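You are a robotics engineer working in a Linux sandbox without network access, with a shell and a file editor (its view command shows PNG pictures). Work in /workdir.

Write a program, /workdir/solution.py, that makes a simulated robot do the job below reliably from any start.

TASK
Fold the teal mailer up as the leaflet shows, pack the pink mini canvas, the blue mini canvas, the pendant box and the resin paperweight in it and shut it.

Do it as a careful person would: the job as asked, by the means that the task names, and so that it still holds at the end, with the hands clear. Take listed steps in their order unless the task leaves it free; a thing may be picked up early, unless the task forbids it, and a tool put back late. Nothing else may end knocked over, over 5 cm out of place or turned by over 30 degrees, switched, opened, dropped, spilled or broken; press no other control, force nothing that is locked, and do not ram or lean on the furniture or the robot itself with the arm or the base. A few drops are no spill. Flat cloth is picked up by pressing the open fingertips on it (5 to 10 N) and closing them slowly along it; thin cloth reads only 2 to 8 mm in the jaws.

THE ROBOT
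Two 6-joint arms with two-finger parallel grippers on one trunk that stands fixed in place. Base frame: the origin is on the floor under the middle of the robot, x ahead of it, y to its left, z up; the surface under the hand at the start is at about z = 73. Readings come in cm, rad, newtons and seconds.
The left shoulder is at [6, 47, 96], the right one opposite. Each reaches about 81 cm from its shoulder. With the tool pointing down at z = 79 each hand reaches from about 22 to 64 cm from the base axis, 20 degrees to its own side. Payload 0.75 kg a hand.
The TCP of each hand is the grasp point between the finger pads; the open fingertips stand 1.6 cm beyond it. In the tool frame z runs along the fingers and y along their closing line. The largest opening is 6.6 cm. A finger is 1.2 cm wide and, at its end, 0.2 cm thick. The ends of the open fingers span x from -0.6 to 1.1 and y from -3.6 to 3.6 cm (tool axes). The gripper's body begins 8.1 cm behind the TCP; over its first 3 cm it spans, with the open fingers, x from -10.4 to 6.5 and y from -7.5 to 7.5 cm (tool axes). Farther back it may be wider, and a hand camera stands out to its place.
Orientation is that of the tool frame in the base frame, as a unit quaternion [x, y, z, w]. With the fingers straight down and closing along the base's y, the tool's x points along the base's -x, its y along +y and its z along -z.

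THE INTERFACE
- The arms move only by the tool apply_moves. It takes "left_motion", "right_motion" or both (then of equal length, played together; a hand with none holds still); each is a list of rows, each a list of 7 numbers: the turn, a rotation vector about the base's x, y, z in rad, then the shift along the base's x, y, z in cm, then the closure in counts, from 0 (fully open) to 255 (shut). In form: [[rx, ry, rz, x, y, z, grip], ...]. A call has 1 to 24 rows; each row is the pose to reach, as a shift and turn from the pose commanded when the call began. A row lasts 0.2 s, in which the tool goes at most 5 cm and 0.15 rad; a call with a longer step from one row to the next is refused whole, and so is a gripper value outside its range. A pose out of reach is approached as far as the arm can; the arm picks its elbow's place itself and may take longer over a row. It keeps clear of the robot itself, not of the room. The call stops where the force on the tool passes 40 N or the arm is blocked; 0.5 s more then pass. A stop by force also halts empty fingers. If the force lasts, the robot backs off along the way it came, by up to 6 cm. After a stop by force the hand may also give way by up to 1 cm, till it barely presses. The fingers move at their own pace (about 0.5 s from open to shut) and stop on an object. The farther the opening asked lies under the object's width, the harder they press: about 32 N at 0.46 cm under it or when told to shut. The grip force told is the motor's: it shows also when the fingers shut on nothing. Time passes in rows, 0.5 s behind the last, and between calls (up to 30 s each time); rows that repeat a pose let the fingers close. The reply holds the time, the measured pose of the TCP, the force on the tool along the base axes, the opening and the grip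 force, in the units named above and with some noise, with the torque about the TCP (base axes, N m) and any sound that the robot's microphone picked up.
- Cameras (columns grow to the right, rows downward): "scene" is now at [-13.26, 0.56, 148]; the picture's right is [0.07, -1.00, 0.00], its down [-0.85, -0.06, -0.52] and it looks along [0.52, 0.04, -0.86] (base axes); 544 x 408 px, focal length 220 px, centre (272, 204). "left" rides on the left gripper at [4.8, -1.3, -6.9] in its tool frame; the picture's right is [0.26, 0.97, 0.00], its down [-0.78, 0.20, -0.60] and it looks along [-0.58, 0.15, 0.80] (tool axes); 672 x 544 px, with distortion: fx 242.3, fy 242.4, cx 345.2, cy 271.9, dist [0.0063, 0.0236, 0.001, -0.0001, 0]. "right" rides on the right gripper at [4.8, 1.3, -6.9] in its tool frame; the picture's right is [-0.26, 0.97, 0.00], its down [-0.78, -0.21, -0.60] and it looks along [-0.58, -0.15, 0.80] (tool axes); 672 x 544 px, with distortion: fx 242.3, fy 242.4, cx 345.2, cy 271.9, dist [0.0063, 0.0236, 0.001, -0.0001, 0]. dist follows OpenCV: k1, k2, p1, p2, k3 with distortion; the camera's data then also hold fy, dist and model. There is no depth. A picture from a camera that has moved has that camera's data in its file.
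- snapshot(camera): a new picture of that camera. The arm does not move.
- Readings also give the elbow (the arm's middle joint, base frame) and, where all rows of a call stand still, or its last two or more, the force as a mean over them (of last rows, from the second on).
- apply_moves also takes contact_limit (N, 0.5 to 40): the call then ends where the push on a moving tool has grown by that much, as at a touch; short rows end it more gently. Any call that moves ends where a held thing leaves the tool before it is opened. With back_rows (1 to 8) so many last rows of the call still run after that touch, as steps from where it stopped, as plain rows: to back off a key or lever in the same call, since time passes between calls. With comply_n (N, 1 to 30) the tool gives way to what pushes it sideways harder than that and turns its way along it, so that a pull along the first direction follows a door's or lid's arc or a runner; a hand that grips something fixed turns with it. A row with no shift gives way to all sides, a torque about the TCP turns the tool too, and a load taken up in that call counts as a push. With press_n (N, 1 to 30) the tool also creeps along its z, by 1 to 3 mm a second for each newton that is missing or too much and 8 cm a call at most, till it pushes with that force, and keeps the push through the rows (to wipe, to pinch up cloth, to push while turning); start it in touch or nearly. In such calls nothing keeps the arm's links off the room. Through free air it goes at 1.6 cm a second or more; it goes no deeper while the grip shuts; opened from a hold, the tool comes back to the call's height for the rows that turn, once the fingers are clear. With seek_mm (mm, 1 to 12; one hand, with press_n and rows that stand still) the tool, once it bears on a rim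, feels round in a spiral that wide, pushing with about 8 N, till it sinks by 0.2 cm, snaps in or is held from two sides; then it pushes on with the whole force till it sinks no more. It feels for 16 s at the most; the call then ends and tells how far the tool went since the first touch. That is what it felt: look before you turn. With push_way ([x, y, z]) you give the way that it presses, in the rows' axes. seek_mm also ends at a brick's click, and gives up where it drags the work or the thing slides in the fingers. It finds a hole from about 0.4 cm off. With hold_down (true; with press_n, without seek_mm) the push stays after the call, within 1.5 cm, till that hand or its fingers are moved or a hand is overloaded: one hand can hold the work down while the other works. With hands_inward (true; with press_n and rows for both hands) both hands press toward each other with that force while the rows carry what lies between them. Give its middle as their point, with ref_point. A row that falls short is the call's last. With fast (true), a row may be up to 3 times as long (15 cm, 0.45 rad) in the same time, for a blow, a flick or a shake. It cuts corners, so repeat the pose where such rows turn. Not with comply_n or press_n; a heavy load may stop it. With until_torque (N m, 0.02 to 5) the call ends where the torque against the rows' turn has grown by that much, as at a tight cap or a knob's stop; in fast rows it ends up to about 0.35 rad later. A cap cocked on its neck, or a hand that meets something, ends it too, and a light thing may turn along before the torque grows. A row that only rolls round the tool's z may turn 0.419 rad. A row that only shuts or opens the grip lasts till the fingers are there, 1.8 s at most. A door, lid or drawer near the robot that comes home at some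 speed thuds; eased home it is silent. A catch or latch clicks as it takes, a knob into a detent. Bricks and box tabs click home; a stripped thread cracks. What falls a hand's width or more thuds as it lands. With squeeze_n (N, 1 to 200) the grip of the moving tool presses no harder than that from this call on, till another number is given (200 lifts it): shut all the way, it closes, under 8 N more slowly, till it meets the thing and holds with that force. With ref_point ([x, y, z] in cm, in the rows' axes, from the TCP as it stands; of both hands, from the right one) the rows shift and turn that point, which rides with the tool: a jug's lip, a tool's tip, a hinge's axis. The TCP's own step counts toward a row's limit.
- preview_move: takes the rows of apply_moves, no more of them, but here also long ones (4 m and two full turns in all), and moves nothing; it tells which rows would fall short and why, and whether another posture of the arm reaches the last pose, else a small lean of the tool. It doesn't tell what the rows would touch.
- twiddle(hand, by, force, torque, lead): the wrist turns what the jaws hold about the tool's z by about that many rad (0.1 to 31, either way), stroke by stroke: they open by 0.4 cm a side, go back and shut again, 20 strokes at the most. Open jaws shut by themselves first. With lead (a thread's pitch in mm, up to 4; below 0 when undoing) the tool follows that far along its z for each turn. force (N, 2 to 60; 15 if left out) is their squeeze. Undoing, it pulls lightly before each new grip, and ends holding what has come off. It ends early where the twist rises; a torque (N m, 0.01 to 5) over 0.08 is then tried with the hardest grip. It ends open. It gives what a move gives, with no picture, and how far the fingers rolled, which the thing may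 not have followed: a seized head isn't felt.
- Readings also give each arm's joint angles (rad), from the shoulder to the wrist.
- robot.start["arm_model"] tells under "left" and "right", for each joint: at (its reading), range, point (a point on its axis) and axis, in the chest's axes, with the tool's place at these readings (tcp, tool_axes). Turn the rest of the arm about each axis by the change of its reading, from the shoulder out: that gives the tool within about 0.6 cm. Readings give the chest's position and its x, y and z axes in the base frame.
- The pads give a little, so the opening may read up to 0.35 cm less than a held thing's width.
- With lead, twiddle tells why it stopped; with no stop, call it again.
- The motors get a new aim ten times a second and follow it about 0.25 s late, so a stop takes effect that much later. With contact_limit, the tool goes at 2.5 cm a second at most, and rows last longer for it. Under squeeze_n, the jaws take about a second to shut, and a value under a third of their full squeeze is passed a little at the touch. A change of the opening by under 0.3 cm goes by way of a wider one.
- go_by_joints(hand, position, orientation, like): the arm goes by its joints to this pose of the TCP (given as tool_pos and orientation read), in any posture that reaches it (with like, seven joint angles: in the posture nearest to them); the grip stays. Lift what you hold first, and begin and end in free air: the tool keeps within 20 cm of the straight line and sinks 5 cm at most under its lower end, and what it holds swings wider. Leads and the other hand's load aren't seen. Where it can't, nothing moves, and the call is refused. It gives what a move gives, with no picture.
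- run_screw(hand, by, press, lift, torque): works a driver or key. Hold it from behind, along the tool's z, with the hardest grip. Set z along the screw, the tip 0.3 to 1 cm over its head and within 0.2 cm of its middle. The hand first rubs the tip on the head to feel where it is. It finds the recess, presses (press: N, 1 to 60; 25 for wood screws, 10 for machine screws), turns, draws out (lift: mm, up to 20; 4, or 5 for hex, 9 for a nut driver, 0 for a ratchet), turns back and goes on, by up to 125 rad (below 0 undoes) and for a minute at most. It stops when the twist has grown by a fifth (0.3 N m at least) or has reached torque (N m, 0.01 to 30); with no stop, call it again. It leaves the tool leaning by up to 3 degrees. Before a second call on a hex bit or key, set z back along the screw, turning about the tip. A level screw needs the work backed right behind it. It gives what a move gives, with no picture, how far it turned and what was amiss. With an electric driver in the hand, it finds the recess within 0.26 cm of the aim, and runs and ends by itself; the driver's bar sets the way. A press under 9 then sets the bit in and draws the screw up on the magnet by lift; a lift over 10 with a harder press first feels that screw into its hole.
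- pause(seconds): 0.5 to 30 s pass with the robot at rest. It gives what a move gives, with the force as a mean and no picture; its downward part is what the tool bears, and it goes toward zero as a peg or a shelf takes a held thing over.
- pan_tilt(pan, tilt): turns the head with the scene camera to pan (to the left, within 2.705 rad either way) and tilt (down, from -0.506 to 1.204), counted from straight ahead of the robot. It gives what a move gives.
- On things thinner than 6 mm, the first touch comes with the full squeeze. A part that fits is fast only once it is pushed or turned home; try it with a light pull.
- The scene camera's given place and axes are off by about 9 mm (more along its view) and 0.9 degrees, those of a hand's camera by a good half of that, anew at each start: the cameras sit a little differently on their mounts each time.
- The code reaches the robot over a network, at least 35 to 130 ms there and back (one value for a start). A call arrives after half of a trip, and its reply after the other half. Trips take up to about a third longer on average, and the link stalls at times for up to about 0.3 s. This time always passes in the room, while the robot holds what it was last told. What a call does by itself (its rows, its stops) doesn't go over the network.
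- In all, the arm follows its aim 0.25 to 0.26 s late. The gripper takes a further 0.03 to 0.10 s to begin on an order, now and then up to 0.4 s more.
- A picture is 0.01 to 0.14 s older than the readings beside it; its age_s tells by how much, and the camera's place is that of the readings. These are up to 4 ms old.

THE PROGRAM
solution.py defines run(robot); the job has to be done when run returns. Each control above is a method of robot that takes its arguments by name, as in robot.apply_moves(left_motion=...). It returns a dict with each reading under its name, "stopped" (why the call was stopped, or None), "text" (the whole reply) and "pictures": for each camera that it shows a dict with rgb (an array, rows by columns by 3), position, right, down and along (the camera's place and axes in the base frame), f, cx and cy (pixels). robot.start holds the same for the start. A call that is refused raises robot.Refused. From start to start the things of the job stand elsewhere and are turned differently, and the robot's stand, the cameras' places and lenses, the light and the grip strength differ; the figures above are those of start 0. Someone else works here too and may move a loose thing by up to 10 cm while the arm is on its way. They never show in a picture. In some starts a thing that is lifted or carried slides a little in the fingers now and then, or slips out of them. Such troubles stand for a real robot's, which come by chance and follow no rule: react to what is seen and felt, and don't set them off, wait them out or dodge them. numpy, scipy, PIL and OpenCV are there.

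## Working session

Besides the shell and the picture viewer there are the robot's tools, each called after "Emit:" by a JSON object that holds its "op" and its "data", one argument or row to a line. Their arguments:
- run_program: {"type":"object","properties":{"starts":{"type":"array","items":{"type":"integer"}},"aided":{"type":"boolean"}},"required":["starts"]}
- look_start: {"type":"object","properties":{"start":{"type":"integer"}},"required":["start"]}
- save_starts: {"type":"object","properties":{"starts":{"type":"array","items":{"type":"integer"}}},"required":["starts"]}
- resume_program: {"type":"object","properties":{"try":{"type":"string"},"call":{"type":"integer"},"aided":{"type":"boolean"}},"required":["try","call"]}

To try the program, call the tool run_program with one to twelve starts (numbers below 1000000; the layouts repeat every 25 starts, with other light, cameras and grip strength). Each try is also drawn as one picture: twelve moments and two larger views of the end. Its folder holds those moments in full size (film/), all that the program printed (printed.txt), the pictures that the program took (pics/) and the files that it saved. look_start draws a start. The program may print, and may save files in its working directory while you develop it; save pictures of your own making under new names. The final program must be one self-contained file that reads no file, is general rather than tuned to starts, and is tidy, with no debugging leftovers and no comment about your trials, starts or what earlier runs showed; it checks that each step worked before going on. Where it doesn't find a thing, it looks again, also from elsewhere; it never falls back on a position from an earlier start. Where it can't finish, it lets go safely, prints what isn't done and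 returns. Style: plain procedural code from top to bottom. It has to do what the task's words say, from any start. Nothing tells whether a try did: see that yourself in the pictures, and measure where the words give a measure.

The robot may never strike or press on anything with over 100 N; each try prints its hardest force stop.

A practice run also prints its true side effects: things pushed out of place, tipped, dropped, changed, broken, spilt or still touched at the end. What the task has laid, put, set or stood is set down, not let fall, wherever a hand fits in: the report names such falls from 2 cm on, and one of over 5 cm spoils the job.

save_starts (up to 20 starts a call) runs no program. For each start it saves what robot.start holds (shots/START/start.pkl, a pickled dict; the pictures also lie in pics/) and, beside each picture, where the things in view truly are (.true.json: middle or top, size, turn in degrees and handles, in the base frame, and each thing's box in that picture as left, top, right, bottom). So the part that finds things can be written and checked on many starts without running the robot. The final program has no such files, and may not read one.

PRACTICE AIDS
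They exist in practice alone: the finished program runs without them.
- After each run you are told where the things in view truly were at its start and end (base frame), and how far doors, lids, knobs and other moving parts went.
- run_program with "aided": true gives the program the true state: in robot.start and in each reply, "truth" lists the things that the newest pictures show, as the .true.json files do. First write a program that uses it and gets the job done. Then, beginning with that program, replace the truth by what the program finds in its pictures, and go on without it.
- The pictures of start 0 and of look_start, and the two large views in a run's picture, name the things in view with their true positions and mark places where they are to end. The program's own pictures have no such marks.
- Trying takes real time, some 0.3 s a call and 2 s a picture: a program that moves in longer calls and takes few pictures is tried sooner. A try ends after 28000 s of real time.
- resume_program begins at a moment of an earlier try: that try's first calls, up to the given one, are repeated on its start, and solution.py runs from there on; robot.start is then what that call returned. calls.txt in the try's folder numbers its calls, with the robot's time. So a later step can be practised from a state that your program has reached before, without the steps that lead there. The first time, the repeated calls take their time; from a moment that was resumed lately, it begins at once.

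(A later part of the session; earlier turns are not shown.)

```bash
cd /workdir/runs; for r in 029_start14 044_start14 045_start14 046_start14; do echo "=========== $r"; cut -c1-190 $r/log.txt; done
```

```text
=========== 029_start14
5 look0 l ok 276/359 err [0.14 0.05] -0.0  0.1s
6 look1 l ok 276/359 err [0.15 0.01] -0.5  0.1s
True
True
CHECKPOINT brought 6 t 9.6
9 look2 l ok 122/208 err [ 0.09 -0.36] -1.1 front=0(0) 0.1s
  STOP stopped in row 3 (left hand): the held thing left the tool; the commanded pose is now the measured one
24 rolled 26 l [ 0.5 -6.3  1. ] F[6. 1. 5.] w4.2 | [40.1, 31.8, 73.2] y-26 t0 front=8 stopped in row 3 (left hand): the held thing left the tool; the commanded pose is now the 
28 look3 l ok 146/213 err [ 0.08 -0.27] -1.0 front=8(8) 0.2s
30 look4 l ok 124/210 err [ 0.1  -0.34] -1.1 front=8(8) 0.1s
44 rolled 42 l [ 0.5 -5.7  1.5] F[-13.  -4.  18.] w4.5 | [42.4, 33.8, 73.1] y-24 t0 front=53
48 look5 l ok 128/197 err [ 0.09 -0.3 ] -0.9 front=23(23) 0.1s
CHECKPOINT lifted 48 t 63.0
50 look6 l ok 253/316 err [ 0.54 -1.14] -1.6 front=22(23) 0.1s
54 taken l [-4.  -8.1  2.5] F[ 0. -5.  4.] w0.3 | [42.9, 35.3, 73.2] y-24 t0 front=41
57 look7 l ok 78/217 err [ 0.25 -0.5 ] -2.3 front=82(84) 0.1s
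61 carried l [-3.6 -6.4  3.8] F[-0.  1. 27.] w0.3 | [40.8, 41.8, 73.1] y-177 t0 front=77
65 look8 l ok 166/326 err [-1.03  0.8 ] -1.8 front=62(42) 0.2s
CHECKPOINT carried 65 t 94.2
67 look9 r ok 145/157 err [-1.03  0.8 ] -1.8  0.1s
69 look10 r ok 260/340 err [-1.03  0.8 ] -1.8  0.1s
74 anchor (51, 1) r [-1.  24.5  7.4] F[-3. -4.  2.] w6.6 | [41.3, 41.3, 73.2] y-178 t0 front=42 right hand out of reach, approached as far as the arm can: row 3 (row 3: joint 2 at its en
77 look11 l ok 177/230 err [-1.21  0.11] -2.6 front=42(42) 0.1s
81 taken l [-3.3 -8.   3.1] F[ 2.  1. -7.] w0.2 | [41.9, 41.5, 73.4] y-177 t1 front=52
84 swing 28 l [-3.4 -6.3  9.3] F[13.  3. -5.] w0.2 | [41.5, 40.7, 77.8] y-177 t12 back=2 front=59 lid=2
86 swing 56 l [-3.7 -2.  14.1] F[ 1.  4. -6.] w0.2 | [41.2, 37.8, 81.1] y-178 t24 back=5 front=65 lid=6
88 swing 84 l [-3.7  4.3 15.8] F[-10.   9.   0.] w0.2 | [40.7, 33.0, 82.1] y-179 t31 back=9 front=74 lid=9 tuck=3
90 swing 112 l [-3.8 11.  14.8] F[-11.  14.   0.] w0.2 | [40.5, 27.6, 81.2] y-180 t35 back=12 front=87 lid=13 tuck=4
95 top l [-3.7 17.6  8.8] F[-12.  20.   6.] w0.2 | [40.5, 21.6, 76.9] y178 t23 back=9 front=120 lid=14
97 down l [-3.1 -7.8  3.2] F[-11.  -3.   5.] w0.2 | [42.0, 41.4, 73.5] y-175 t2 front=55 outerR=2
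98 look12 l FAIL 20/163 err [-1.91  0.01] -5.6 front=59(55) back=59(-0) lid=-2 0.2s
100 front l [-3.4 -4.   2.9] F[-8.  6.  9.] w0.3 | [40.1, 42.5, 73.2] y-178 t0 fearL=-3 fearR=-3 front=138
104 look13 l ok 90/175 err [-0.83  0.06] -3.2 front=72(72) back=61(0) lid=-2 0.2s
CHECKPOINT swung 104 t 153.6
106 end l [  9.9 -20.4  29.7] F[11.  5.  5.] w4.0 | [41.2, 41.6, 73.2] y-177 t0 front=72 lid=8
=========== 044_start14
50 look0 l ok 246/312 err [ 0.55 -1.1 ] -1.7 front=22(23) 0.1s
54 taken l [-2.3 -8.   2.4] F[ 0. -5. 10.] w0.3 | [42.9, 35.4, 73.1] y-24 t0 front=40
57 front l [-2.3 -3.8  1.7] F[-2. -1.  6.] w0.3 | [43.6, 33.1, 73.2] y-20 t0 fearL=-11 fearR=-11 front=142
60 carried l [-3.4 -6.2  3.4] F[-16.  -3.  13.] w0.3 | [48.1, 44.6, 73.2] y87 t0 front=78
64 look1 l ok 145/244 err [-0.26 -0.23] 0.1 front=84(78) 0.1s
True
CHECKPOINT front 64 t 116.5
67 look2 l ok 113/182 err [-0.54 -0.15] -0.9 bearR=1(0) 0.1s
82 rolled 42 l [9.6 7.9 2.3] F[-5.  9. 20.] w5.2 | [47.7, 43.2, 73.2] y87 t0 bearR=47 front=78
86 look3 l ok 122/176 err [-0.35  0.08] -1.0 bearR=20(19) 0.1s
CHECKPOINT earlifted 86 t 147.8
88 look4 l ok 169/272 err [-1.62 -0.4 ] -2.6 bearR=19(19) 0.1s
93 taken l [11.7  8.2  2.5] F[ 3.  7. 14.] w0.2 | [47.9, 42.2, 73.2] y89 t0 bearR=43 front=78
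97 ear up l [14.7  8.1  7.3] F[-0. -2. -8.] w4.0 | [47.8, 42.5, 73.2] y88 t0 bearR=54 front=78
CHECKPOINT earup 97 t 168.2
bearR -1 50
99 look5 l ok 126/222 err [-1.67 -1.67] -2.6 bearR=55(54) back=-0(-0) lid=-1(0) 0.1s
102 ear taken l [10.9  8.8  2. ] F[-1. -3. -3.] w0.2 | [47.7, 42.6, 73.2] y88 t0 bearR=55 front=78
104 ear at (45, 25) l [11.6  7.4  3.1] F[-7. -5.  6.] w0.2 | [48.2, 42.0, 73.5] y90 t2 back=40 bearR=27 front=78
106 ear at (90, 0) l [11.7  5.9  3.2] F[-9. -6.  7.] w0.2 | [48.1, 41.7, 73.2] y91 t0 back=87 bearR=5 front=78
108 ear at (147, -5) l [11.9  3.3  3.8] F[-24.  -8.  30.] w0.2 | [47.8, 41.6, 74.2] y91 t9 back=133 bearR=3 front=78 innerR=3 outerR=-2 topR=-2
111 ear at (62, 0) l [11.6  7.7  3. ] F[ 5.  4. -1.] w0.2 | [46.2, 41.1, 73.9] y82 t6 back=68 bearR=-5 front=78
114 ear at (62, 142) l [7.9 6.  4.2] F[12. -4. -1.] w0.2 | [45.0, 40.8, 73.4] y83 t2 back=67 bearR=138 front=78 lid=-3
117 ear at (80, 84) l [10.2  4.8  3.9] F[-18.   1.  10.] w0.2 | [45.2, 40.7, 73.4] y83 t1 back=82 bearR=81 front=78 lid=-2 outerR=2
121 left it l [10.4  0.3  8.2] F[-16.  -2.   2.] w4.0 | [40.8, 40.9, 73.1] y71 t0 back=77 bearR=66 front=78 lid=-2
122 look6 l ok 65/170 err [0.88 0.25] 1.7 bearR=68(66) back=76(77) lid=-3(-2) 0.2s
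True
CHECKPOINT back 122 t 242.1
bearL 1 50
125 look7 l ok 51/124 err [ 0.68 -0.08] 1.0 back=75(77) lid=-0(-2) bearL=0 0.1s
128 ear taken l [-11.8   6.5   3.2] F[  5.  -6. -10.] w0.0 | [39.1, 39.7, 73.1] y73 t0 back=66 bearL=-2 front=78
130 ear at (62, 0) l [-11.6   7.2   3.2] F[ 2. -4.  3.] w0.0 | [38.9, 39.8, 74.3] y73 t11 back=66 bearR=66 front=78
133 ear at (62, 142) l [-8.3  6.1  3.5] F[ 4. -1.  5.] w0.0 | [39.0, 39.7, 73.1] y73 t0 back=65 bearR=66 front=78
136 ear at (92, 84) l [-9.9  3.6  2.9] F[-13.   8.   5.] w0.0 | [39.0, 39.7, 73.1] y73 t0 back=65 bearR=66 front=78
140 left it l [-10.   -1.9   6.9] F[-20.   7.   4.] w4.0 | [39.4, 39.7, 73.1] y75 t0 back=65 bearR=66 front=76
141 look8 l FAIL 82/275 err [1.6 4.3] 11.0 bearL=70(-2) back=75(65) lid=-1(0) 0.2s
False
CHECKPOINT bearL 141 t 283.1
fearL 1 0
  STOP stopped in row 10 (left hand): the force on the tool passed its limit at 40 N (the readings are from after the
144 look9 l FAIL 0/62 err [1.5 4.4] 11.0 lid=-0(1) front=84(42) 0.0s
False
CHECKPOINT fearL 144 t 288.2
fearR -1 0
147 look10 l FAIL 14/262 err [1.2 4.6] 10.0 lid=-0(0) front=83(66) fearR=0(-1) 0.1s
False
CHECKPOINT fearR 147 t 293.3
150 look11 l FAIL 0/113 err [1.2 4.6] 10.0  0.1s
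151 look12 l FAIL 0/103 err [1.2 4.6] 10.0 innerR=-2(1) 0.1s
156 look13 l FAIL 68/320 err [1.69 0.66] -0.2 innerR=-2 0.2s
161 look14 l FAIL 52/301 err [2.08 0.67] -0.2 innerR=-0 0.2s
166 look15 l FAIL 61/289 err [1.4  0.39] -0.2 innerR=-0 0.2s
169 look16 l ok 61/92 err [-0.23  0.21] -1.2 innerR=0(1) 0.1s
184 rolled 42 l [16.3 -0.7  2.3] F[ 7.  6. 17.] w5.2 | [39.6, 38.1, 73.2] y76 t0 back=68 bearR=63 front=66 innerR=48
188 look17 l ok 64/99 err [0.22 0.26] 0.1 innerR=22(20) 0.2s
CHECKPOINT sidelifted 188 t 355.2
191 look18 l ok 94/228 err [-0.6   1.36] -1.8 innerR=25(20) 0.1s
195 taken l [18.2 -0.   2.5] F[5. 6. 4.] w0.3 | [39.5, 36.7, 73.3] y79 t1 back=67 bearR=66 front=66 innerR=32 topR=3
197 side at (20, 0, 22, 0) l [15.9 -0.2 15. ] F[ 6.  4. -7.] w0.2 | [39.3, 35.8, 79.9] y79 t19 back=67 bearR=66 front=66 innerR=20 outerR=2
199 side at (52, 0, 22, 0) l [ 2.7 -0.4 33.4] F[ 1.  1. -7.] w0.2 | [36.8, 29.9, 89.5] y78 t50 back=67 bearR=67 front=66 innerR=21 outerR=2
201 side at (50, 18, 62, 0.5) l [-1.2 -0.5 32.7] F[ 2. -1.  4.] w0.2 | [36.6, 30.6, 88.9] y80 t48 back=67 bearR=67 front=66 innerR=63 outerR=2 topR=13
203 side at (25, 50, 62, 1.0) l [ 5.7 -0.2 21.8] F[ 1. -2.  4.] w0.2 | [37.4, 34.6, 82.7] y79 t29 back=67 bearR=67 front=66 innerR=90 outerR=2 topR=13
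205 side at (0, 80, 62, 1.0) l [8.4 0.2 8.4] F[-8.  5.  6.] w0.2 | [37.2, 35.9, 75.3] y80 t8 back=67 bearR=67 front=66 innerR=117 outerR=2 topR=12
  STOP stopped in row 8 (left hand): the held thing left the tool; the commanded pose is now the measured one
207 side at (0, 105, 65, 1.0) l [ 5.  -0.1  7.2] F[ 5. -5. -7.] w0.0 | [36.7, 34.6, 73.1] y79 t0 back=67 bearR=74 front=66 innerR=66 topR=22 stopped in row 8 (left hand): the held thing left
210 side at (0, 62, 45, 1.0) l [10.9  0.   8.5] F[-1. -0. -6.] w0.0 | [36.7, 34.6, 73.1] y79 t0 back=67 bearR=74 front=66 innerR=66 topR=22
213 look19 l FAIL 26/125 err [1.55 3.49] -3.8 innerR=36(66) outerR=57(0) topR=6(22) 0.1s
False
CHECKPOINT sideup 213 t 403.3
217 over l [16.  -0.1 14.4] F[11. -3. -6.] w6.6 | [36.7, 34.6, 73.1] y79 t0 back=67 bearR=74 front=66 innerR=66 topR=22
220 ceiling l [12.1  0.3 11.4] F[-4.  2.  3.] w6.6 | [36.7, 34.6, 73.1] y79 t0 back=67 bearR=74 front=66 innerR=66 topR=22
223 ceiling l [8.7 0.5 9.7] F[ 7. -5. -6.] w6.6 | [36.7, 34.6, 73.1] y79 t0 back=67 bearR=74 front=66 innerR=66 topR=22
226 rolled l [9.  0.3 6.2] F[-12.  -2.   2.] w6.6 | [36.7, 34.6, 73.1] y79 t0 back=67 bearR=74 front=66 innerR=66 topR=22
CHECKPOINT straddle 226 t 412.9
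229 112 l [8.1 0.4 4.7] F[12.  3. -5.] w4.4 | [36.7, 34.6, 73.2] y79 t0 back=67 bearR=74 front=66 innerR=64 topR=21
232 130 l [8.5 0.4 4.2] F[12. -0. -6.] w3.6 | [36.7, 34.6, 73.2] y79 t0 back=67 bearR=74 front=66 innerR=64 topR=21
235 154 l [9.  0.4 3.2] F[-6. -1.  5.] w2.5 | [36.7, 34.6, 73.2] y79 t0 back=67 bearR=74 front=66 innerR=64 topR=21
238 178 l [9.5 0.6 2.1] F[-10.  -1.   4.] w1.4 | [36.7, 34.6, 73.2] y79 t0 back=67 bearR=74 front=66 innerR=64 topR=21
241 squeezed l [9.7 0.3 2.1] F[-10.   0.   3.] w0.0 | [36.7, 34.6, 73.2] y79 t0 back=67 bearR=74 front=66 innerR=64 topR=21
CHECKPOINT squeezed 241 t 421.6
243 pressed l [9.6 0.3 1. ] F[ 2. -0.  5.] w0.0 | [36.7, 34.6, 73.2] y79 t0 back=67 bearR=74 front=66 innerR=64 topR=21
247 off l [ 9.5 -0.2 10.8] F[-1.  0. -8.] w4.0 | [36.7, 34.8, 73.2] y80 t0 back=67 bearR=74 front=66 innerR=57 topR=19
=========== 045_start14
125 look0 l ok 103/197 err [0.23 0.08] 0.3 front=80(78) 0.1s
128 taken l [-2.4 -6.3  3.1] F[-13.   2.   6.] w0.2 | [40.9, 40.8, 73.1] y72 t0 back=76 bearR=66 front=83
133 look1 l FAIL 52/149 err [-0.2  0.5] -1.0 front=88(84) 0.1s
True
134 carried l [-2.1 -6.9  8.8] F[-1.  0. -7.] w4.0 | [45.2, 42.5, 73.1] y93 t0 back=75 bearR=66 front=84
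bearL 1 50
136 look2 l ok 210/258 err [ 0.44 -0.72] 0.1 back=72(75) lid=-1(-1) bearL=-0(-1) 0.1s
140 ear taken l [-11.8   6.9   3. ] F[-2.  3.  0.] w0.2 | [45.2, 42.5, 73.2] y93 t0 back=72 front=84
142 ear at (62, 0) l [-11.8   7.3   3.1] F[ 3. -4.  3.] w0.2 | [44.8, 42.9, 74.0] y96 t6 back=68 bearL=-2 front=84
145 ear at (62, 142) l [-8.3  6.1  3.9] F[12. -1. -8.] w0.2 | [43.7, 42.3, 73.9] y107 t3 back=66 bearL=129 bearR=66 front=84
148 ear at (90, 86) l [-9.9  3.7  3.4] F[-20.   7.   5.] w0.2 | [43.1, 42.5, 73.8] y106 t5 back=86 bearL=72 front=84
151 left it l [-13.1  -8.4  16.3] F[-10.   2.   0.] w4.0 | [43.2, 42.6, 73.1] y106 t0 bearL=72 front=84
152 look3 l ok 157/199 err [-0.49 -0.97] 2.5 bearL=84(72) back=96 lid=-1(-1) 0.2s
True
CHECKPOINT bearL 152 t 295.9
154 look4 l ok 184/223 err [-0.43 -0.97] 2.6 front=85(84) 0.1s
158 taken l [-2.5 -6.1  3. ] F[10. -1. -2.] w0.2 | [42.8, 42.0, 73.2] y109 t0 back=75 bearL=72 bearR=66 front=86
163 look5 l ok 71/172 err [-0.19 -0.02] -0.3 front=84(84) 0.1s
True
163 carried l [-2.8 -6.9 10.3] F[-1. -0. -8.] w4.0 | [40.3, 43.2, 73.1] y89 t0 back=75 bearL=72 bearR=66 front=84
fearL 1 0
166 look6 l ok 165/253 err [-0.03 -0.21] 0.4 lid=-1(-0) front=83(84) fearL=-0(-1) 0.1s
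169 ear taken l [-11.7  -6.4   3.2] F[15. -5. -6.] w0.2 | [40.4, 43.2, 73.3] y89 t1 back=74 bearL=72 fearL=-2 front=82
171 ear at (62, 0) l [-11.8  -7.3   3. ] F[-18.   6.   3.] w0.2 | [40.6, 43.0, 73.4] y88 t1 back=74 bearL=72 front=62
174 ear at (62, 142) l [-7.9 -5.9  3.8] F[-18.   2.   5.] w0.3 | [40.7, 43.3, 74.1] y84 t6 back=74 bearL=72 fearL=131 front=56
177 ear at (80, 86) l [-9.7 -4.4  4.1] F[15. -4. -4.] w0.2 | [39.7, 42.8, 73.4] y90 t2 back=73 bearL=72 fearL=86 front=67
180 left it l [-9.7 -5.4  9.8] F[-1.  1. -8.] w4.0 | [39.7, 42.8, 73.1] y90 t0 back=73 bearL=72 fearL=79 front=68
181 look7 l ok 132/170 err [-0.19 -0.12] -0.0 fearL=81(79) front=68(68) lid=-1(-0) 0.2s
True
CHECKPOINT fearL 181 t 350.0
fearR -1 0
184 look8 l ok 109/225 err [0.18 0.32] -0.6 front=72(68) lid=-4(-0) fearR=-1(-0) 0.1s
187 ear taken l [11.6 -6.8  2.9] F[-11.  -2.   4.] w0.2 | [39.8, 42.8, 73.2] y90 t0 back=72 bearL=72 bearR=66 fearL=79 front=71
189 ear at (62, 0) l [11.7 -7.3  3. ] F[-16.  -2.   4.] w0.2 | [39.9, 42.8, 73.3] y90 t1 back=72 bearL=72 bearR=66 fearL=79 front=62
192 ear at (62, 142) l [ 7.6 -6.4  3.7] F[-17.  -1.   4.] w0.2 | [42.4, 40.6, 73.7] y106 t4 back=72 bearR=66 fearL=79 fearR=124 front=56
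195 ear at (90, 86) l [ 9.6 -4.   3.8] F[13.  0. -5.] w0.2 | [42.2, 41.7, 73.3] y105 t1 back=72 bearR=66 fearL=78 fearR=73 front=79
198 left it l [ 9.6 -4.  10. ] F[-1. -1. -7.] w4.0 | [42.2, 41.7, 73.1] y105 t0 back=72 bearR=66 fearR=73 front=79
199 look9 l ok 93/146 err [0.09 0.13] 0.2 front=81(79) lid=-4(-0) fearR=86(73) 0.2s
True
CHECKPOINT fearR 199 t 389.0
202 look10 l ok 54/92 err [-0.45  0.03] -0.8 innerR=-0(1) 0.1s
218 rolled 42 l [16.3  0.2  2.2] F[-11.   6.  21.] w5.2 | [42.6, 40.4, 73.1] y107 t0 back=63 bearR=101 fearR=106 front=86 innerR=44 topR=5
222 look11 l ok 50/93 err [0.06 0.29] -0.7 innerR=16(18) 0.2s
CHECKPOINT sidelifted 222 t 415.7
225 look12 l FAIL 103/317 err [0.06 0.29] -0.7 innerR=17(18) 0.1s
230 taken l [18.1  0.2  2.1] F[2. 6. 8.] w0.2 | [43.5, 38.1, 73.2] y109 t0 back=63 bearR=82 fearR=74 front=84 innerR=34 topR=7
232 side at (20, 0, 22, 0) l [16.   0.  14.8] F[-1. -1. -9.] w0.2 | [43.8, 37.0, 80.2] y108 t21 back=63 bearR=82 fearR=74 front=84 innerR=16 outerR=2
234 side at (63, 0, 22, 0) l [-4.8 -0.4 36.1] F[-13.   4. -10.] w0.2 | [40.6, 26.7, 91.5] y68 t58 back=63 bearR=82 fearR=74 front=84 innerR=21 outerR=2 topR=2
236 side at (63, 13, 62, 0.5) l [-11.7  -7.2  35.4] F[-4.  3.  0.] w0.2 | [51.6, 26.8, 90.7] y79 t59 back=66 bearR=82 fearR=74 front=84 innerR=52 outerR=12 topR=13
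238 side at (40, 34, 62, 1.0) l [ -3.2 -11.9  33.6] F[-3.  2.  1.] w0.2 | [46.1, 57.1, 99.5] y-58 t129 back=80 bearR=82 fearR=74 front=82 innerR=30
240 side at (15, 58, 62, 1.2) l [ -1.4 -11.9  35.7] F[-4.  2.  4.] w0.2 | [42.0, 54.7, 100.7] y-36 t118 back=87 bearR=82 fearR=74 front=82 innerR=43 outerR=2 topR=4 left hand out of reach, a
242 side at (0, 76, 62, 1.2) l [ -1.1 -11.5  36.2] F[ 9. -5.  4.] w0.2 | [41.7, 54.8, 101.2] y-36 t119 back=90 bearR=82 fearR=74 front=82 innerR=45 lid=6 topR=4 left hand out of reach, appro
244 side at (0, 105, 65, 1.2) l [ -2.1 -10.5  37.5] F[12. -6.  3.] w0.2 | [40.9, 54.0, 103.3] y-38 t124 back=91 bearR=82 fearR=74 front=82 innerR=46 lid=8 topR=4 left hand out of reach, appr
248 side at (0, 62, 45, 1.2) l [ -0.9 -11.4  36.6] F[12. -8.  6.] w0.2 | [41.2, 54.9, 102.1] y-36 t120 back=91 bearR=82 fearR=74 front=82 innerR=44 lid=8 topR=4 left hand out of reach, appro
251 look13 l FAIL 0/0 err [ -5.23 -14.94] 106.0 innerR=39(27) topR=6 outerR=62(1) 0.0s
True
CHECKPOINT sideup 252 t 474.9
257 over l [25.1  0.   7.2] F[-19.  -3.   4.] w6.6 | [48.7, 52.5, 81.4] y1 t142 back=71 bearR=82 fearR=74 front=88 innerR=27 outerR=4
260 ceiling l [12.2 -0.   6.1] F[13.  1. -8.] w6.6 | [38.4, 48.7, 81.4] y5 t143 back=69 bearR=82 fearR=74 front=88 innerR=30 outerR=5
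263 ceiling l [ 8.7 -0.2 10.4] F[ 1. -1. -6.] w6.6 | [38.4, 48.7, 81.4] y5 t143 back=69 bearR=82 fearR=74 front=88 innerR=30 outerR=2
266 rolled l [ 9.1 -0.1  6.8] F[-12.  -1.   2.] w6.6 | [38.4, 48.7, 81.4] y5 t143 back=69 bearR=82 fearR=74 front=88 innerR=30 outerR=2
CHECKPOINT straddle 266 t 493.2
269 112 l [ 9.1 -0.1 11.9] F[ 2.  0. -6.] w5.0 | [38.4, 48.7, 81.4] y5 t143 back=69 bearR=82 fearR=74 front=88 innerR=30 outerR=2 left hand out of reach, approached as far as the arm can: ro
272 130 l [ 9.4 -1.3 13.4] F[10.  0.  2.] w3.6 | [38.4, 48.7, 81.4] y5 t143 back=69 bearR=82 fearR=74 front=88 innerR=30 outerR=2
275 154 l [ 9.3 -2.  13.1] F[-13.  -2.  -3.] w2.4 | [38.4, 48.7, 81.4] y5 t143 back=69 bearR=82 fearR=74 front=88 innerR=30 outerR=2
278 178 l [ 9.1 -1.9 12. ] F[22.  4. -3.] w1.3 | [38.4, 48.7, 81.4] y5 t143 back=69 bearR=82 fearR=74 front=88 innerR=30 outerR=2
281 squeezed l [ 9.  -1.9 12.1] F[24.  3. -2.] w0.0 | [38.4, 48.7, 81.4] y5 t143 back=69 bearR=82 fearR=74 front=88 innerR=30 outerR=2
CHECKPOINT squeezed 281 t 512.1
284 pressed l [ 9.2 -2.  12.9] F[-9. -1. -3.] w0.0 | [38.4, 48.7, 81.4] y5 t143 back=69 bearR=82 fearR=74 front=88 innerR=30 outerR=2
288 off l [ 9.5  0.1 10.9] F[20.  3. -2.] w4.0 | [38.4, 48.7, 81.4] y5 t143 back=69 bearR=82 fearR=74 front=88 innerR=30 outerR=2
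=========== 046_start14
201 look0 l ok 69/157 err [-0.14  0.27] -0.1 front=79(79) 0.1s
204 taken l [-2.3 -6.6  3. ] F[-4.  1.  0.] w0.2 | [42.3, 41.7, 73.1] y105 t0 back=71 bearL=72 fearL=78 fearR=73 front=80
207 tilt R 20 l [-0.6 -6.5  7.2] F[ 6. -1. -6.] w0.2 | [40.6, 40.2, 77.1] y91 t21 back=71 bearL=72 fearL=78 fearR=73 front=83
209 tilt R 45 l [ 3.1 -6.7 11. ] F[-12.  -5.   3.] w0.2 | [41.2, 42.4, 81.1] y93 t45 back=71 bearL=72 fearL=78 front=83
211 tilt R 68 l [ 7.8 -6.6 12.7] F[-12.  -7.   4.] w0.2 | [41.3, 45.9, 83.4] y92 t68 back=71 bearL=72 fearL=78 front=82
214 back l [-2.3 -6.4  3.2] F[-12.   3.   4.] w0.2 | [40.1, 39.8, 73.4] y91 t1 back=71 bearL=72 fearL=78 fearR=74 front=82 outerR=31
216 tilt L 20 l [-3.7 -6.6  5.6] F[-12.   6.   3.] w0.2 | [39.9, 39.2, 76.4] y91 t19 back=71 bearL=72 fearL=78 fearR=74 front=82 outerL=19 outerR=31
218 tilt L 45 l [-6.5 -6.9  7.8] F[-12.   9.   5.] w0.2 | [40.1, 37.4, 79.8] y89 t42 back=71 bearL=72 fearL=78 front=81 outerL=42 outerR=31
220 tilt L 68 l [-9.6 -6.8  8.8] F[-13.  11.  10.] w0.2 | [40.2, 34.6, 82.0] y88 t63 back=71 bearL=78 fearL=83 front=80 outerL=63
223 back l [-2.5 -6.6  3.5] F[14. -5. -2.] w0.2 | [40.3, 39.3, 73.5] y92 t2 back=71 bearL=76 fearL=78 fearR=74 front=82 outerL=34 outerR=31
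227 look1 l ok 72/166 err [-0.04 -0.09] -0.2 front=83(82) back=96(71) outerL=37(33) outerR=40(31) 0.3s
True
CHECKPOINT creased 227 t 464.9
228 end l [-1.5 -6.8  8.9] F[-1. -1. -7.] w4.0 | [40.2, 39.3, 73.1] y91 t0 back=71 bearL=76 fearL=78 fearR=74 front=82 outerL=33 outerR=31
```

```bash
cd /workdir/dev; ls; wc -l p_*.py dbg.py; cat mk.sh last.sh; cat p_head.py p_model.py
```

```text
all.png
bak1
dbg.py
e1.py
e10.py
e11.py
e2.py
e3.py
e4.py
e5.py
e6.py
e7.py
e8.py
e9.py
f1.py
f2.py
f3.py
f4.py
f5.py
f6.py
f7.py
f8.py
f9.py
g1.py
g2.py
h1.py
hs.py
i1.py
i2.py
i3.py
j1.py
j10.py
j11.py
j12.py
j13.py
j14.py
j15.py
j2.py
j3.py
j4.py
j5.py
j6.py
j7.py
j8.py
j9.py
k1.py
k2.py
k3.py
k4.py
k5.py
k6.py
k7.py
k8.py
l1.py
l2.py
l3.py
l4.py
last.sh
lk.py
m.png
m0.png
mk.sh
mont.py
off.py
old_ops1.py
p_arm.py
p_finger.py
p_head.py
p_item.py
p_item2.py
p_look.py
p_model.py
p_move.py
p_ops.py
p_pack.py
p_see.py
p_shut.py
p_side.py
parts.py
post.pkl
r1.py
r2.py
summ.py
t1.py
t10.py
t11.py
t12.py
t13.py
t14.py
t15.py
t16.py
t17.py
t18.py
t19.py
t2.py
t20.py
t21.py
t22.py
t23.py
t24.py
t25.py
t26.py
t26b.py
t27.py
t28.py
t29.py
t3.py
t30.py
t31.py
t32.py
t33.py
t4.py
t40.py
t41.py
t42.py
t5.py
t6.py
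t7.py
t8.py
t9.py
top.py
u.py
v.py
x0.py
   73 p_arm.py
   63 p_finger.py
   32 p_head.py
   82 p_item.py
   81 p_item2.py
  135 p_look.py
  241 p_model.py
  134 p_move.py
  311 p_ops.py
  181 p_pack.py
   62 p_see.py
   64 p_shut.py
   82 p_side.py
   75 dbg.py
 1616 total
#!/bin/bash
cd /workdir/dev; cat p_head.py p_model.py p_see.py p_finger.py p_arm.py p_move.py p_look.py p_ops.py p_side.py p_item.py p_pack.py p_shut.py dbg.py "$@" > ../solution.py; python3 -m py_compile ../solution.py; date
#!/bin/bash
# last.sh [grep -v pattern] : logs of the newest run
cd /workdir; date; n=$(ls -d runs/* | tail -1 | sed 's/_.*//'); for d in ${n}_*; do echo "== $d"; grep -v -E "${1:-^$}" $d/log.txt | cut -c1-${2:-230}; done
import cv2
import numpy as np
from scipy.spatial.transform import Rotation as Rot

HANDS = ('left', 'right')
UP = np.array([0.0, 0.0, 1.0])
S = {}


def unit(v):
    return np.array(v, float) / np.linalg.norm(v)


def turn_about(axis, degrees):
    return cv2.Rodrigues(unit(axis) * np.radians(degrees))[0]


def frame(along, closing):
    """A tool orientation with the fingers along one direction, closing as nearly as can be along another."""
    z = unit(along)
    y = unit(closing - z * (np.array(closing) @ z))
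    return np.c_[np.cross(y, z), y, z]


def flat_pose(x, y, yaw):
    return pose(turn_about(UP, yaw), [x, y, TABLE])


def yaw_of(T):
    return np.degrees(np.arctan2(T[1, 0], T[0, 0]))


# ---------------------------------------------------------------- the mailer's shape
# Mailer frame: origin under the middle of the floor panel, x along the long side, y toward the lid.
CARD = 0.28
TABLE = 73.0


def mirrored(half):
    return half + [(-x, y) for x, y in reversed(half)]


def make_panels():
    """name -> (parent, point on the crease, axis of the fold, outline in the flat blank)"""
    panels = {
        'floor': (None, None, None, mirrored([(9.82, -5.9), (9.82, 5.9)])),
        'front': ('floor', (0, -5.9), (-1, 0), mirrored([(0.4, -10.62), (0.9, -11.05), (1.08, -11.62), (9.5, -11.62), (9.5, -5.9)])),
        'back': ('floor', (0, 5.9), (1, 0), mirrored([(9.5, 5.9), (9.5, 11.7)])),
        'lid': ('back', (0, 11.7), (1, 0), mirrored([(8.67, 11.7), (8.67, 23.15)])),
        'tuck': ('lid', (0, 23.15), (1, 0), mirrored([(8.2, 23.15), (8.2, 26.1), (7.95, 27.05), (7.25, 27.85), (6.1, 28.25)])),
    }
    ear = [(9.5, 6.15), (14.5, 6.15), (14.88, 6.53), (14.88, 9.8), (12.45, 11.18), (9.5, 11.4)]
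    for s, side in ((-1, 'L'), (1, 'R')):
        for name, parent, x0, outline in (
                ('fear', 'front', 9.5, [(x, -y) for x, y in ear]),
                ('bear', 'back', 9.5, ear),
                ('outer', 'floor', 9.82, [(9.82, -5.9), (15.64, -5.9), (15.64, 5.9), (9.82, 5.9)]),
                ('top', 'outer' + side, 15.64, [(15.64, -5.58), (16.32, -5.58), (16.32, 5.58), (15.64, 5.58)]),
                ('inner', 'top' + side, 16.32, [(16.32, -5.55), (21.75, -5.35), (21.75, 5.35), (16.32, 5.55)]),
                ('wing', 'lid', 8.67, [(8.67, 11.85), (9.8, 12.12), (11.0, 12.9), (12.2, 14.35), (13.55, 16.8), (13.55, 20.7), (8.67, 22.42)])):
            panels[name + side] = (parent, (s * x0, 0), (0, -s), [(s * x, y) for x, y in outline])
    return panels


PANELS = make_panels()
NAMES = list(PANELS)
SLOTS = [[(sx * x, sy * y) for x, y in ((8.89, 1.86), (9.35, 1.86), (9.35, 4.29), (8.89, 4.29))] for sx in (-1, 1) for sy in (-1, 1)]


def make_chart():
    """A raster of the flat blank (20 cells a cm) that holds each panel's number, and points along all panel edges."""
    chart = np.full((900, 960), -1, np.int8)
    rim = []
    for k, name in enumerate(NAMES):
        for hole, outline in enumerate([PANELS[name][3]] + (SLOTS if name == 'floor' else [])):
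            poly = np.array(outline, float)
            cv2.fillPoly(chart, [np.round((poly + (24, 14)) * 320).astype(np.int32)], -1 if hole else k, shift=4)
            ahead = np.roll(poly, -1, 0)
            turn = np.sign(np.sum(poly[:, 0] * ahead[:, 1] - poly[:, 1] * ahead[:, 0])) * (-1 if hole else 1)
            for a, b in zip(poly, ahead):
                length = np.linalg.norm(b - a)
                along = (b - a) / length
                count = int(length / 0.4)
                rim += [(k, *(a + (b - a) * (i + 0.5) / count), *along, turn) for i in range(count)]
    return chart, np.array(rim)


CHART, RIM = make_chart()


def fold(angles):
    """Each panel's turn and shift in the mailer frame, for crease angles in degrees."""
    turns, shifts = {'floor': np.eye(3)}, {'floor': np.array([0, 0, CARD / 2])}
    for name in NAMES[1:]:
        parent, point, axis, _ = PANELS[name]
        turn = cv2.Rodrigues(np.array([*axis, 0.0]) * np.radians(angles.get(name, 0.0)))[0]
        point = np.array([*point, 0.0])
        turns[name] = turns[parent] @ turn
        shifts[name] = shifts[parent] + turns[parent] @ (point - turn @ point)
    return np.array([turns[n] for n in NAMES]), np.array([shifts[n] for n in NAMES])


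def on_panel(angles, name, x, y, up=0.0):
    """Where the blank's point (x, y) lies in the mailer frame."""
    turns, shifts = fold(angles)
    k = NAMES.index(name)
    return turns[k] @ [x, y, up] + shifts[k]


def surface(angles):
    """Points all over the mailer, in its own frame."""
    turns, shifts = fold(angles)
    row, col = np.mgrid[8:900:32, 12:960:32].reshape(2, -1)
    k = CHART[row, col]
    flat = np.c_[col / 20 - 24, row / 20 - 14, 0 * row][k >= 0]
    return np.einsum('ijk,ik->ij', turns[k[k >= 0]], flat) + shifts[k[k >= 0]]


def cast(shape, eye, rays):
    """The panel that each ray meets first (-1 for none)."""
    first, nearest = np.full(len(rays), -1), np.full(len(rays), np.inf)
    for k, (turn, shift) in enumerate(zip(*shape)):
        o, d = (eye - shift) @ turn, rays @ turn
        t = (np.sign(o[2]) * CARD / 2 - o[2]) / np.where(np.abs(d[:, 2]) < 1e-9, 1e-9, d[:, 2])
        col = np.clip((o[0] + t * d[:, 0] + 24) * 20 + 0.5, 0, 959).astype(int)
        row = np.clip((o[1] + t * d[:, 1] + 14) * 20 + 0.5, 0, 899).astype(int)
        hit = (CHART[row, col] == k) & (t > 0) & (t < nearest)
        first[hit], nearest[hit] = k, t[hit]
    return first


# ---------------------------------------------------------------- cameras
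# A pose is a 4 x 4 matrix; a camera's columns are the picture's right, its down, its view and its place.
def pose(turn, place):
    T = np.eye(4)
    T[:3, :3], T[:3, 3] = turn, place
    return T


def nudge(v):
    return pose(cv2.Rodrigues(np.array(v[:3], float))[0], v[3:6])


def camera_of(pic):
    u, _, vt = np.linalg.svd(np.array([pic['right'], pic['down'], pic['along']], float).T)
    return pose(u @ vt, pic['position'])


def distort(pic, x, y):
    k1, k2, p1, p2, k3 = pic.get('dist', (0, 0, 0, 0, 0))
    r = np.minimum(x * x + y * y, 6.0)
    g = 1 + r * (k1 + r * (k2 + r * k3))
    return x * g + 2 * p1 * x * y + p2 * (r + 2 * x * x), y * g + p1 * (r + 2 * y * y) + 2 * p2 * x * y


def project(pic, cam, points):
    c = (np.asarray(points, float) - cam[:3, 3]) @ cam[:3, :3]
    z = np.maximum(c[..., 2], 1e-2)
    x, y = distort(pic, c[..., 0] / z, c[..., 1] / z)
    return np.stack([pic['f'] * x + pic['cx'], pic.get('fy', pic['f']) * y + pic['cy']], -1)


def rays_of(pic, cam, pixels):
    x0, y0 = (pixels[:, 0] - pic['cx']) / pic['f'], (pixels[:, 1] - pic['cy']) / pic.get('fy', pic['f'])
    x0, y0 = np.clip(x0, -2.2, 2.2), np.clip(y0, -2.2, 2.2)
    x, y = x0, y0
    for _ in range(12):
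        xd, yd = distort(pic, x, y)
        x, y = x + 0.55 * (x0 - xd), y + 0.55 * (y0 - yd)
    return np.c_[x, y, np.ones_like(x)] @ cam[:3, :3].T


def sample(image, pixels):
    pixels = np.clip(pixels, -1e4, 1e4).astype(np.float32)
    return cv2.remap(image, pixels[..., 0], pixels[..., 1], cv2.INTER_LINEAR, borderMode=cv2.BORDER_REPLICATE)


def in_picture(pic, pixels, margin):
    h, w = pic['rgb'].shape[:2]
    return (pixels[..., 0] > margin) & (pixels[..., 0] < w - 1 - margin) & (pixels[..., 1] > margin) & (pixels[..., 1] < h - 1 - margin)


def channels(pic):
    """Adds to a picture how teal and how bright each pixel is, with the table's colour taken as white."""
    if 'teal' not in pic:
        rgb = cv2.GaussianBlur(pic['rgb'].astype(np.float32), (0, 0), 0.7)
        flat = rgb[::4, ::4].reshape(-1, 3)
        pale = flat[flat.min(1) > 0.6 * flat.max(1)]
        pale = pale[pale.sum(1) >= np.percentile(pale.sum(1), 75)] if len(pale) > 50 else flat
        pic['white'] = rgb / np.maximum(np.median(pale, 0), 60).astype(np.float32)
        pic['teal'] = (pic['white'][..., 1] + pic['white'][..., 2]) / 2 - pic['white'][..., 0]
        pic['light'] = pic['white'].mean(2)
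        pic['is_teal'] = (pic['teal'] > 0.05) & (pic['teal'] > 0.35 * pic['light'])
    return pic


# ---------------------------------------------------------------- fitting the mailer to a picture
def rim_points(shape, eye, rim):
    """Points on the panels' edges, on the face that the eye sees, and the edges' directions."""
    k = rim[:, 0].astype(int)
    turns, shifts = shape[0][k], shape[1][k]
    face = np.sign(np.einsum('ij,ij->i', eye - shifts, turns[:, :, 2]))
    points = np.einsum('ijk,ik->ij', turns, np.c_[rim[:, 1:3], face * CARD / 2]) + shifts
    return points, np.einsum('ijk,ik->ij', turns[:, :, :2], rim[:, 3:5]), face


def outline_in(pic, cam, angles):
    """The edge points that lie on the mailer's outline in this picture, with their pixels and outward normals."""
    shape = fold(angles)
    points, along, face = rim_points(shape, cam[:3, 3], RIM)
    uv = project(pic, cam, points)
    step = project(pic, cam, points + 0.05 * along) - uv
    scale = np.linalg.norm(step, axis=1) + 1e-9
    normal = np.c_[-step[:, 1], step[:, 0]] / scale[:, None] * (face * RIM[:, 5])[:, None]
    keep = in_picture(pic, uv, 6) & ((points - cam[:3, 3]) @ cam[:3, 2] > 1) & (scale > 0.03)
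    for off, want in ((-1.5, RIM[:, 0]), (2.0, -1), (4.0, -1)):
        keep &= cast(shape, cam[:3, 3], rays_of(pic, cam, uv + off * normal)) == want
    return RIM[keep], uv[keep], normal[keep]


def find_edges(pic, uv, normal, reach):
    """Along each normal, the nearest step from teal to something pale. Gives its offset and whether there is one."""
    offs = np.arange(-reach - 7, reach + 8.0)
    line = uv[:, None] + offs[None, :, None] * normal[:, None]
    teal, light = sample(pic['teal'], line), sample(pic['light'], line)
    inside = sample(pic['is_teal'].astype(np.float32), line) > 0.5
    drop = np.zeros_like(teal)
    drop[:, 1:-1] = teal[:, :-2] - teal[:, 2:]
    mid = np.arange(7, len(offs) - 7)
    pale = np.max([light[:, mid + i] - np.maximum(teal[:, mid + i], 0) for i in (2, 4, 7)], 0)
    good = ((drop[:, mid] >= drop[:, mid - 1]) & (drop[:, mid] > drop[:, mid + 1]) & (drop[:, mid] > 0.2 * teal[:, mid - 3])
            & inside[:, mid - 3] & (teal[:, mid + 3] < 0.45 * teal[:, mid - 3]) & (pale > 0.33) & in_picture(pic, line[:, mid], 3))
    best = mid[np.argmin(np.where(good, np.abs(offs[mid]), 1e3), 1)]
    rows = np.arange(len(uv))
    a, b, c = (drop[rows, best + i] for i in (-1, 0, 1))
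    return offs[best] + np.clip(0.5 * (a - c) / np.minimum(a - 2 * b + c, -1e-6), -0.5, 0.5), good.any(1)


def fit_view(pic, view, slack, angles, loose, reaches, start=None):
    """Moves the camera and the loose creases till the outline matches the picture.
    view: offsets -> the camera in the mailer frame; slack: the doubts of these offsets; loose: crease -> doubt in degrees.
    Gives the offsets, the angles and how many outline points matched, of how many."""
    channels(pic)
    free, n = list(loose), len(slack)
    doubt = np.r_[slack, [loose[name] for name in free]]

    def state(v):
        w = v * doubt
        return view(w[:n]), {**angles, **{name: angles.get(name, 0.0) + d for name, d in zip(free, w[n:])}}

    v, matched, total = np.zeros(len(doubt)), 0, 0
    if start is not None:
        v[:n] = start / doubt[:n]
    for reach in reaches:
        rim, uv, normal = outline_in(pic, *state(v))
        total = len(rim)
        off, found = find_edges(pic, uv, normal, reach) if total >= 8 else (None, [])
        if np.sum(found) < 8:
            return np.zeros(n), angles, 0, total
        rim, goal, normal = rim[found], (uv + off[:, None] * normal)[found], normal[found]

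        def miss(u):
            c, a = state(u)
            return np.sum((project(pic, c, rim_points(fold(a), c[:3, 3], rim)[0]) - goal) * normal, 1)

        for _ in range(3):
            e = miss(v)
            J = np.array([(miss(v + 1e-3 * d) - e) / 1e-3 for d in np.eye(len(v))]).T
            width = max(0.7, reach / 4)
            w = 0.3 / width ** 2 / (1 + (e / width) ** 2)
            v = v - np.linalg.solve(J.T @ (J * w[:, None]) + np.eye(len(v)), J.T @ (w * e) + v)
        matched = int(np.sum(np.abs(miss(v)) < 1.3))
    return (v * doubt)[:n], state(v)[1], matched, total
```

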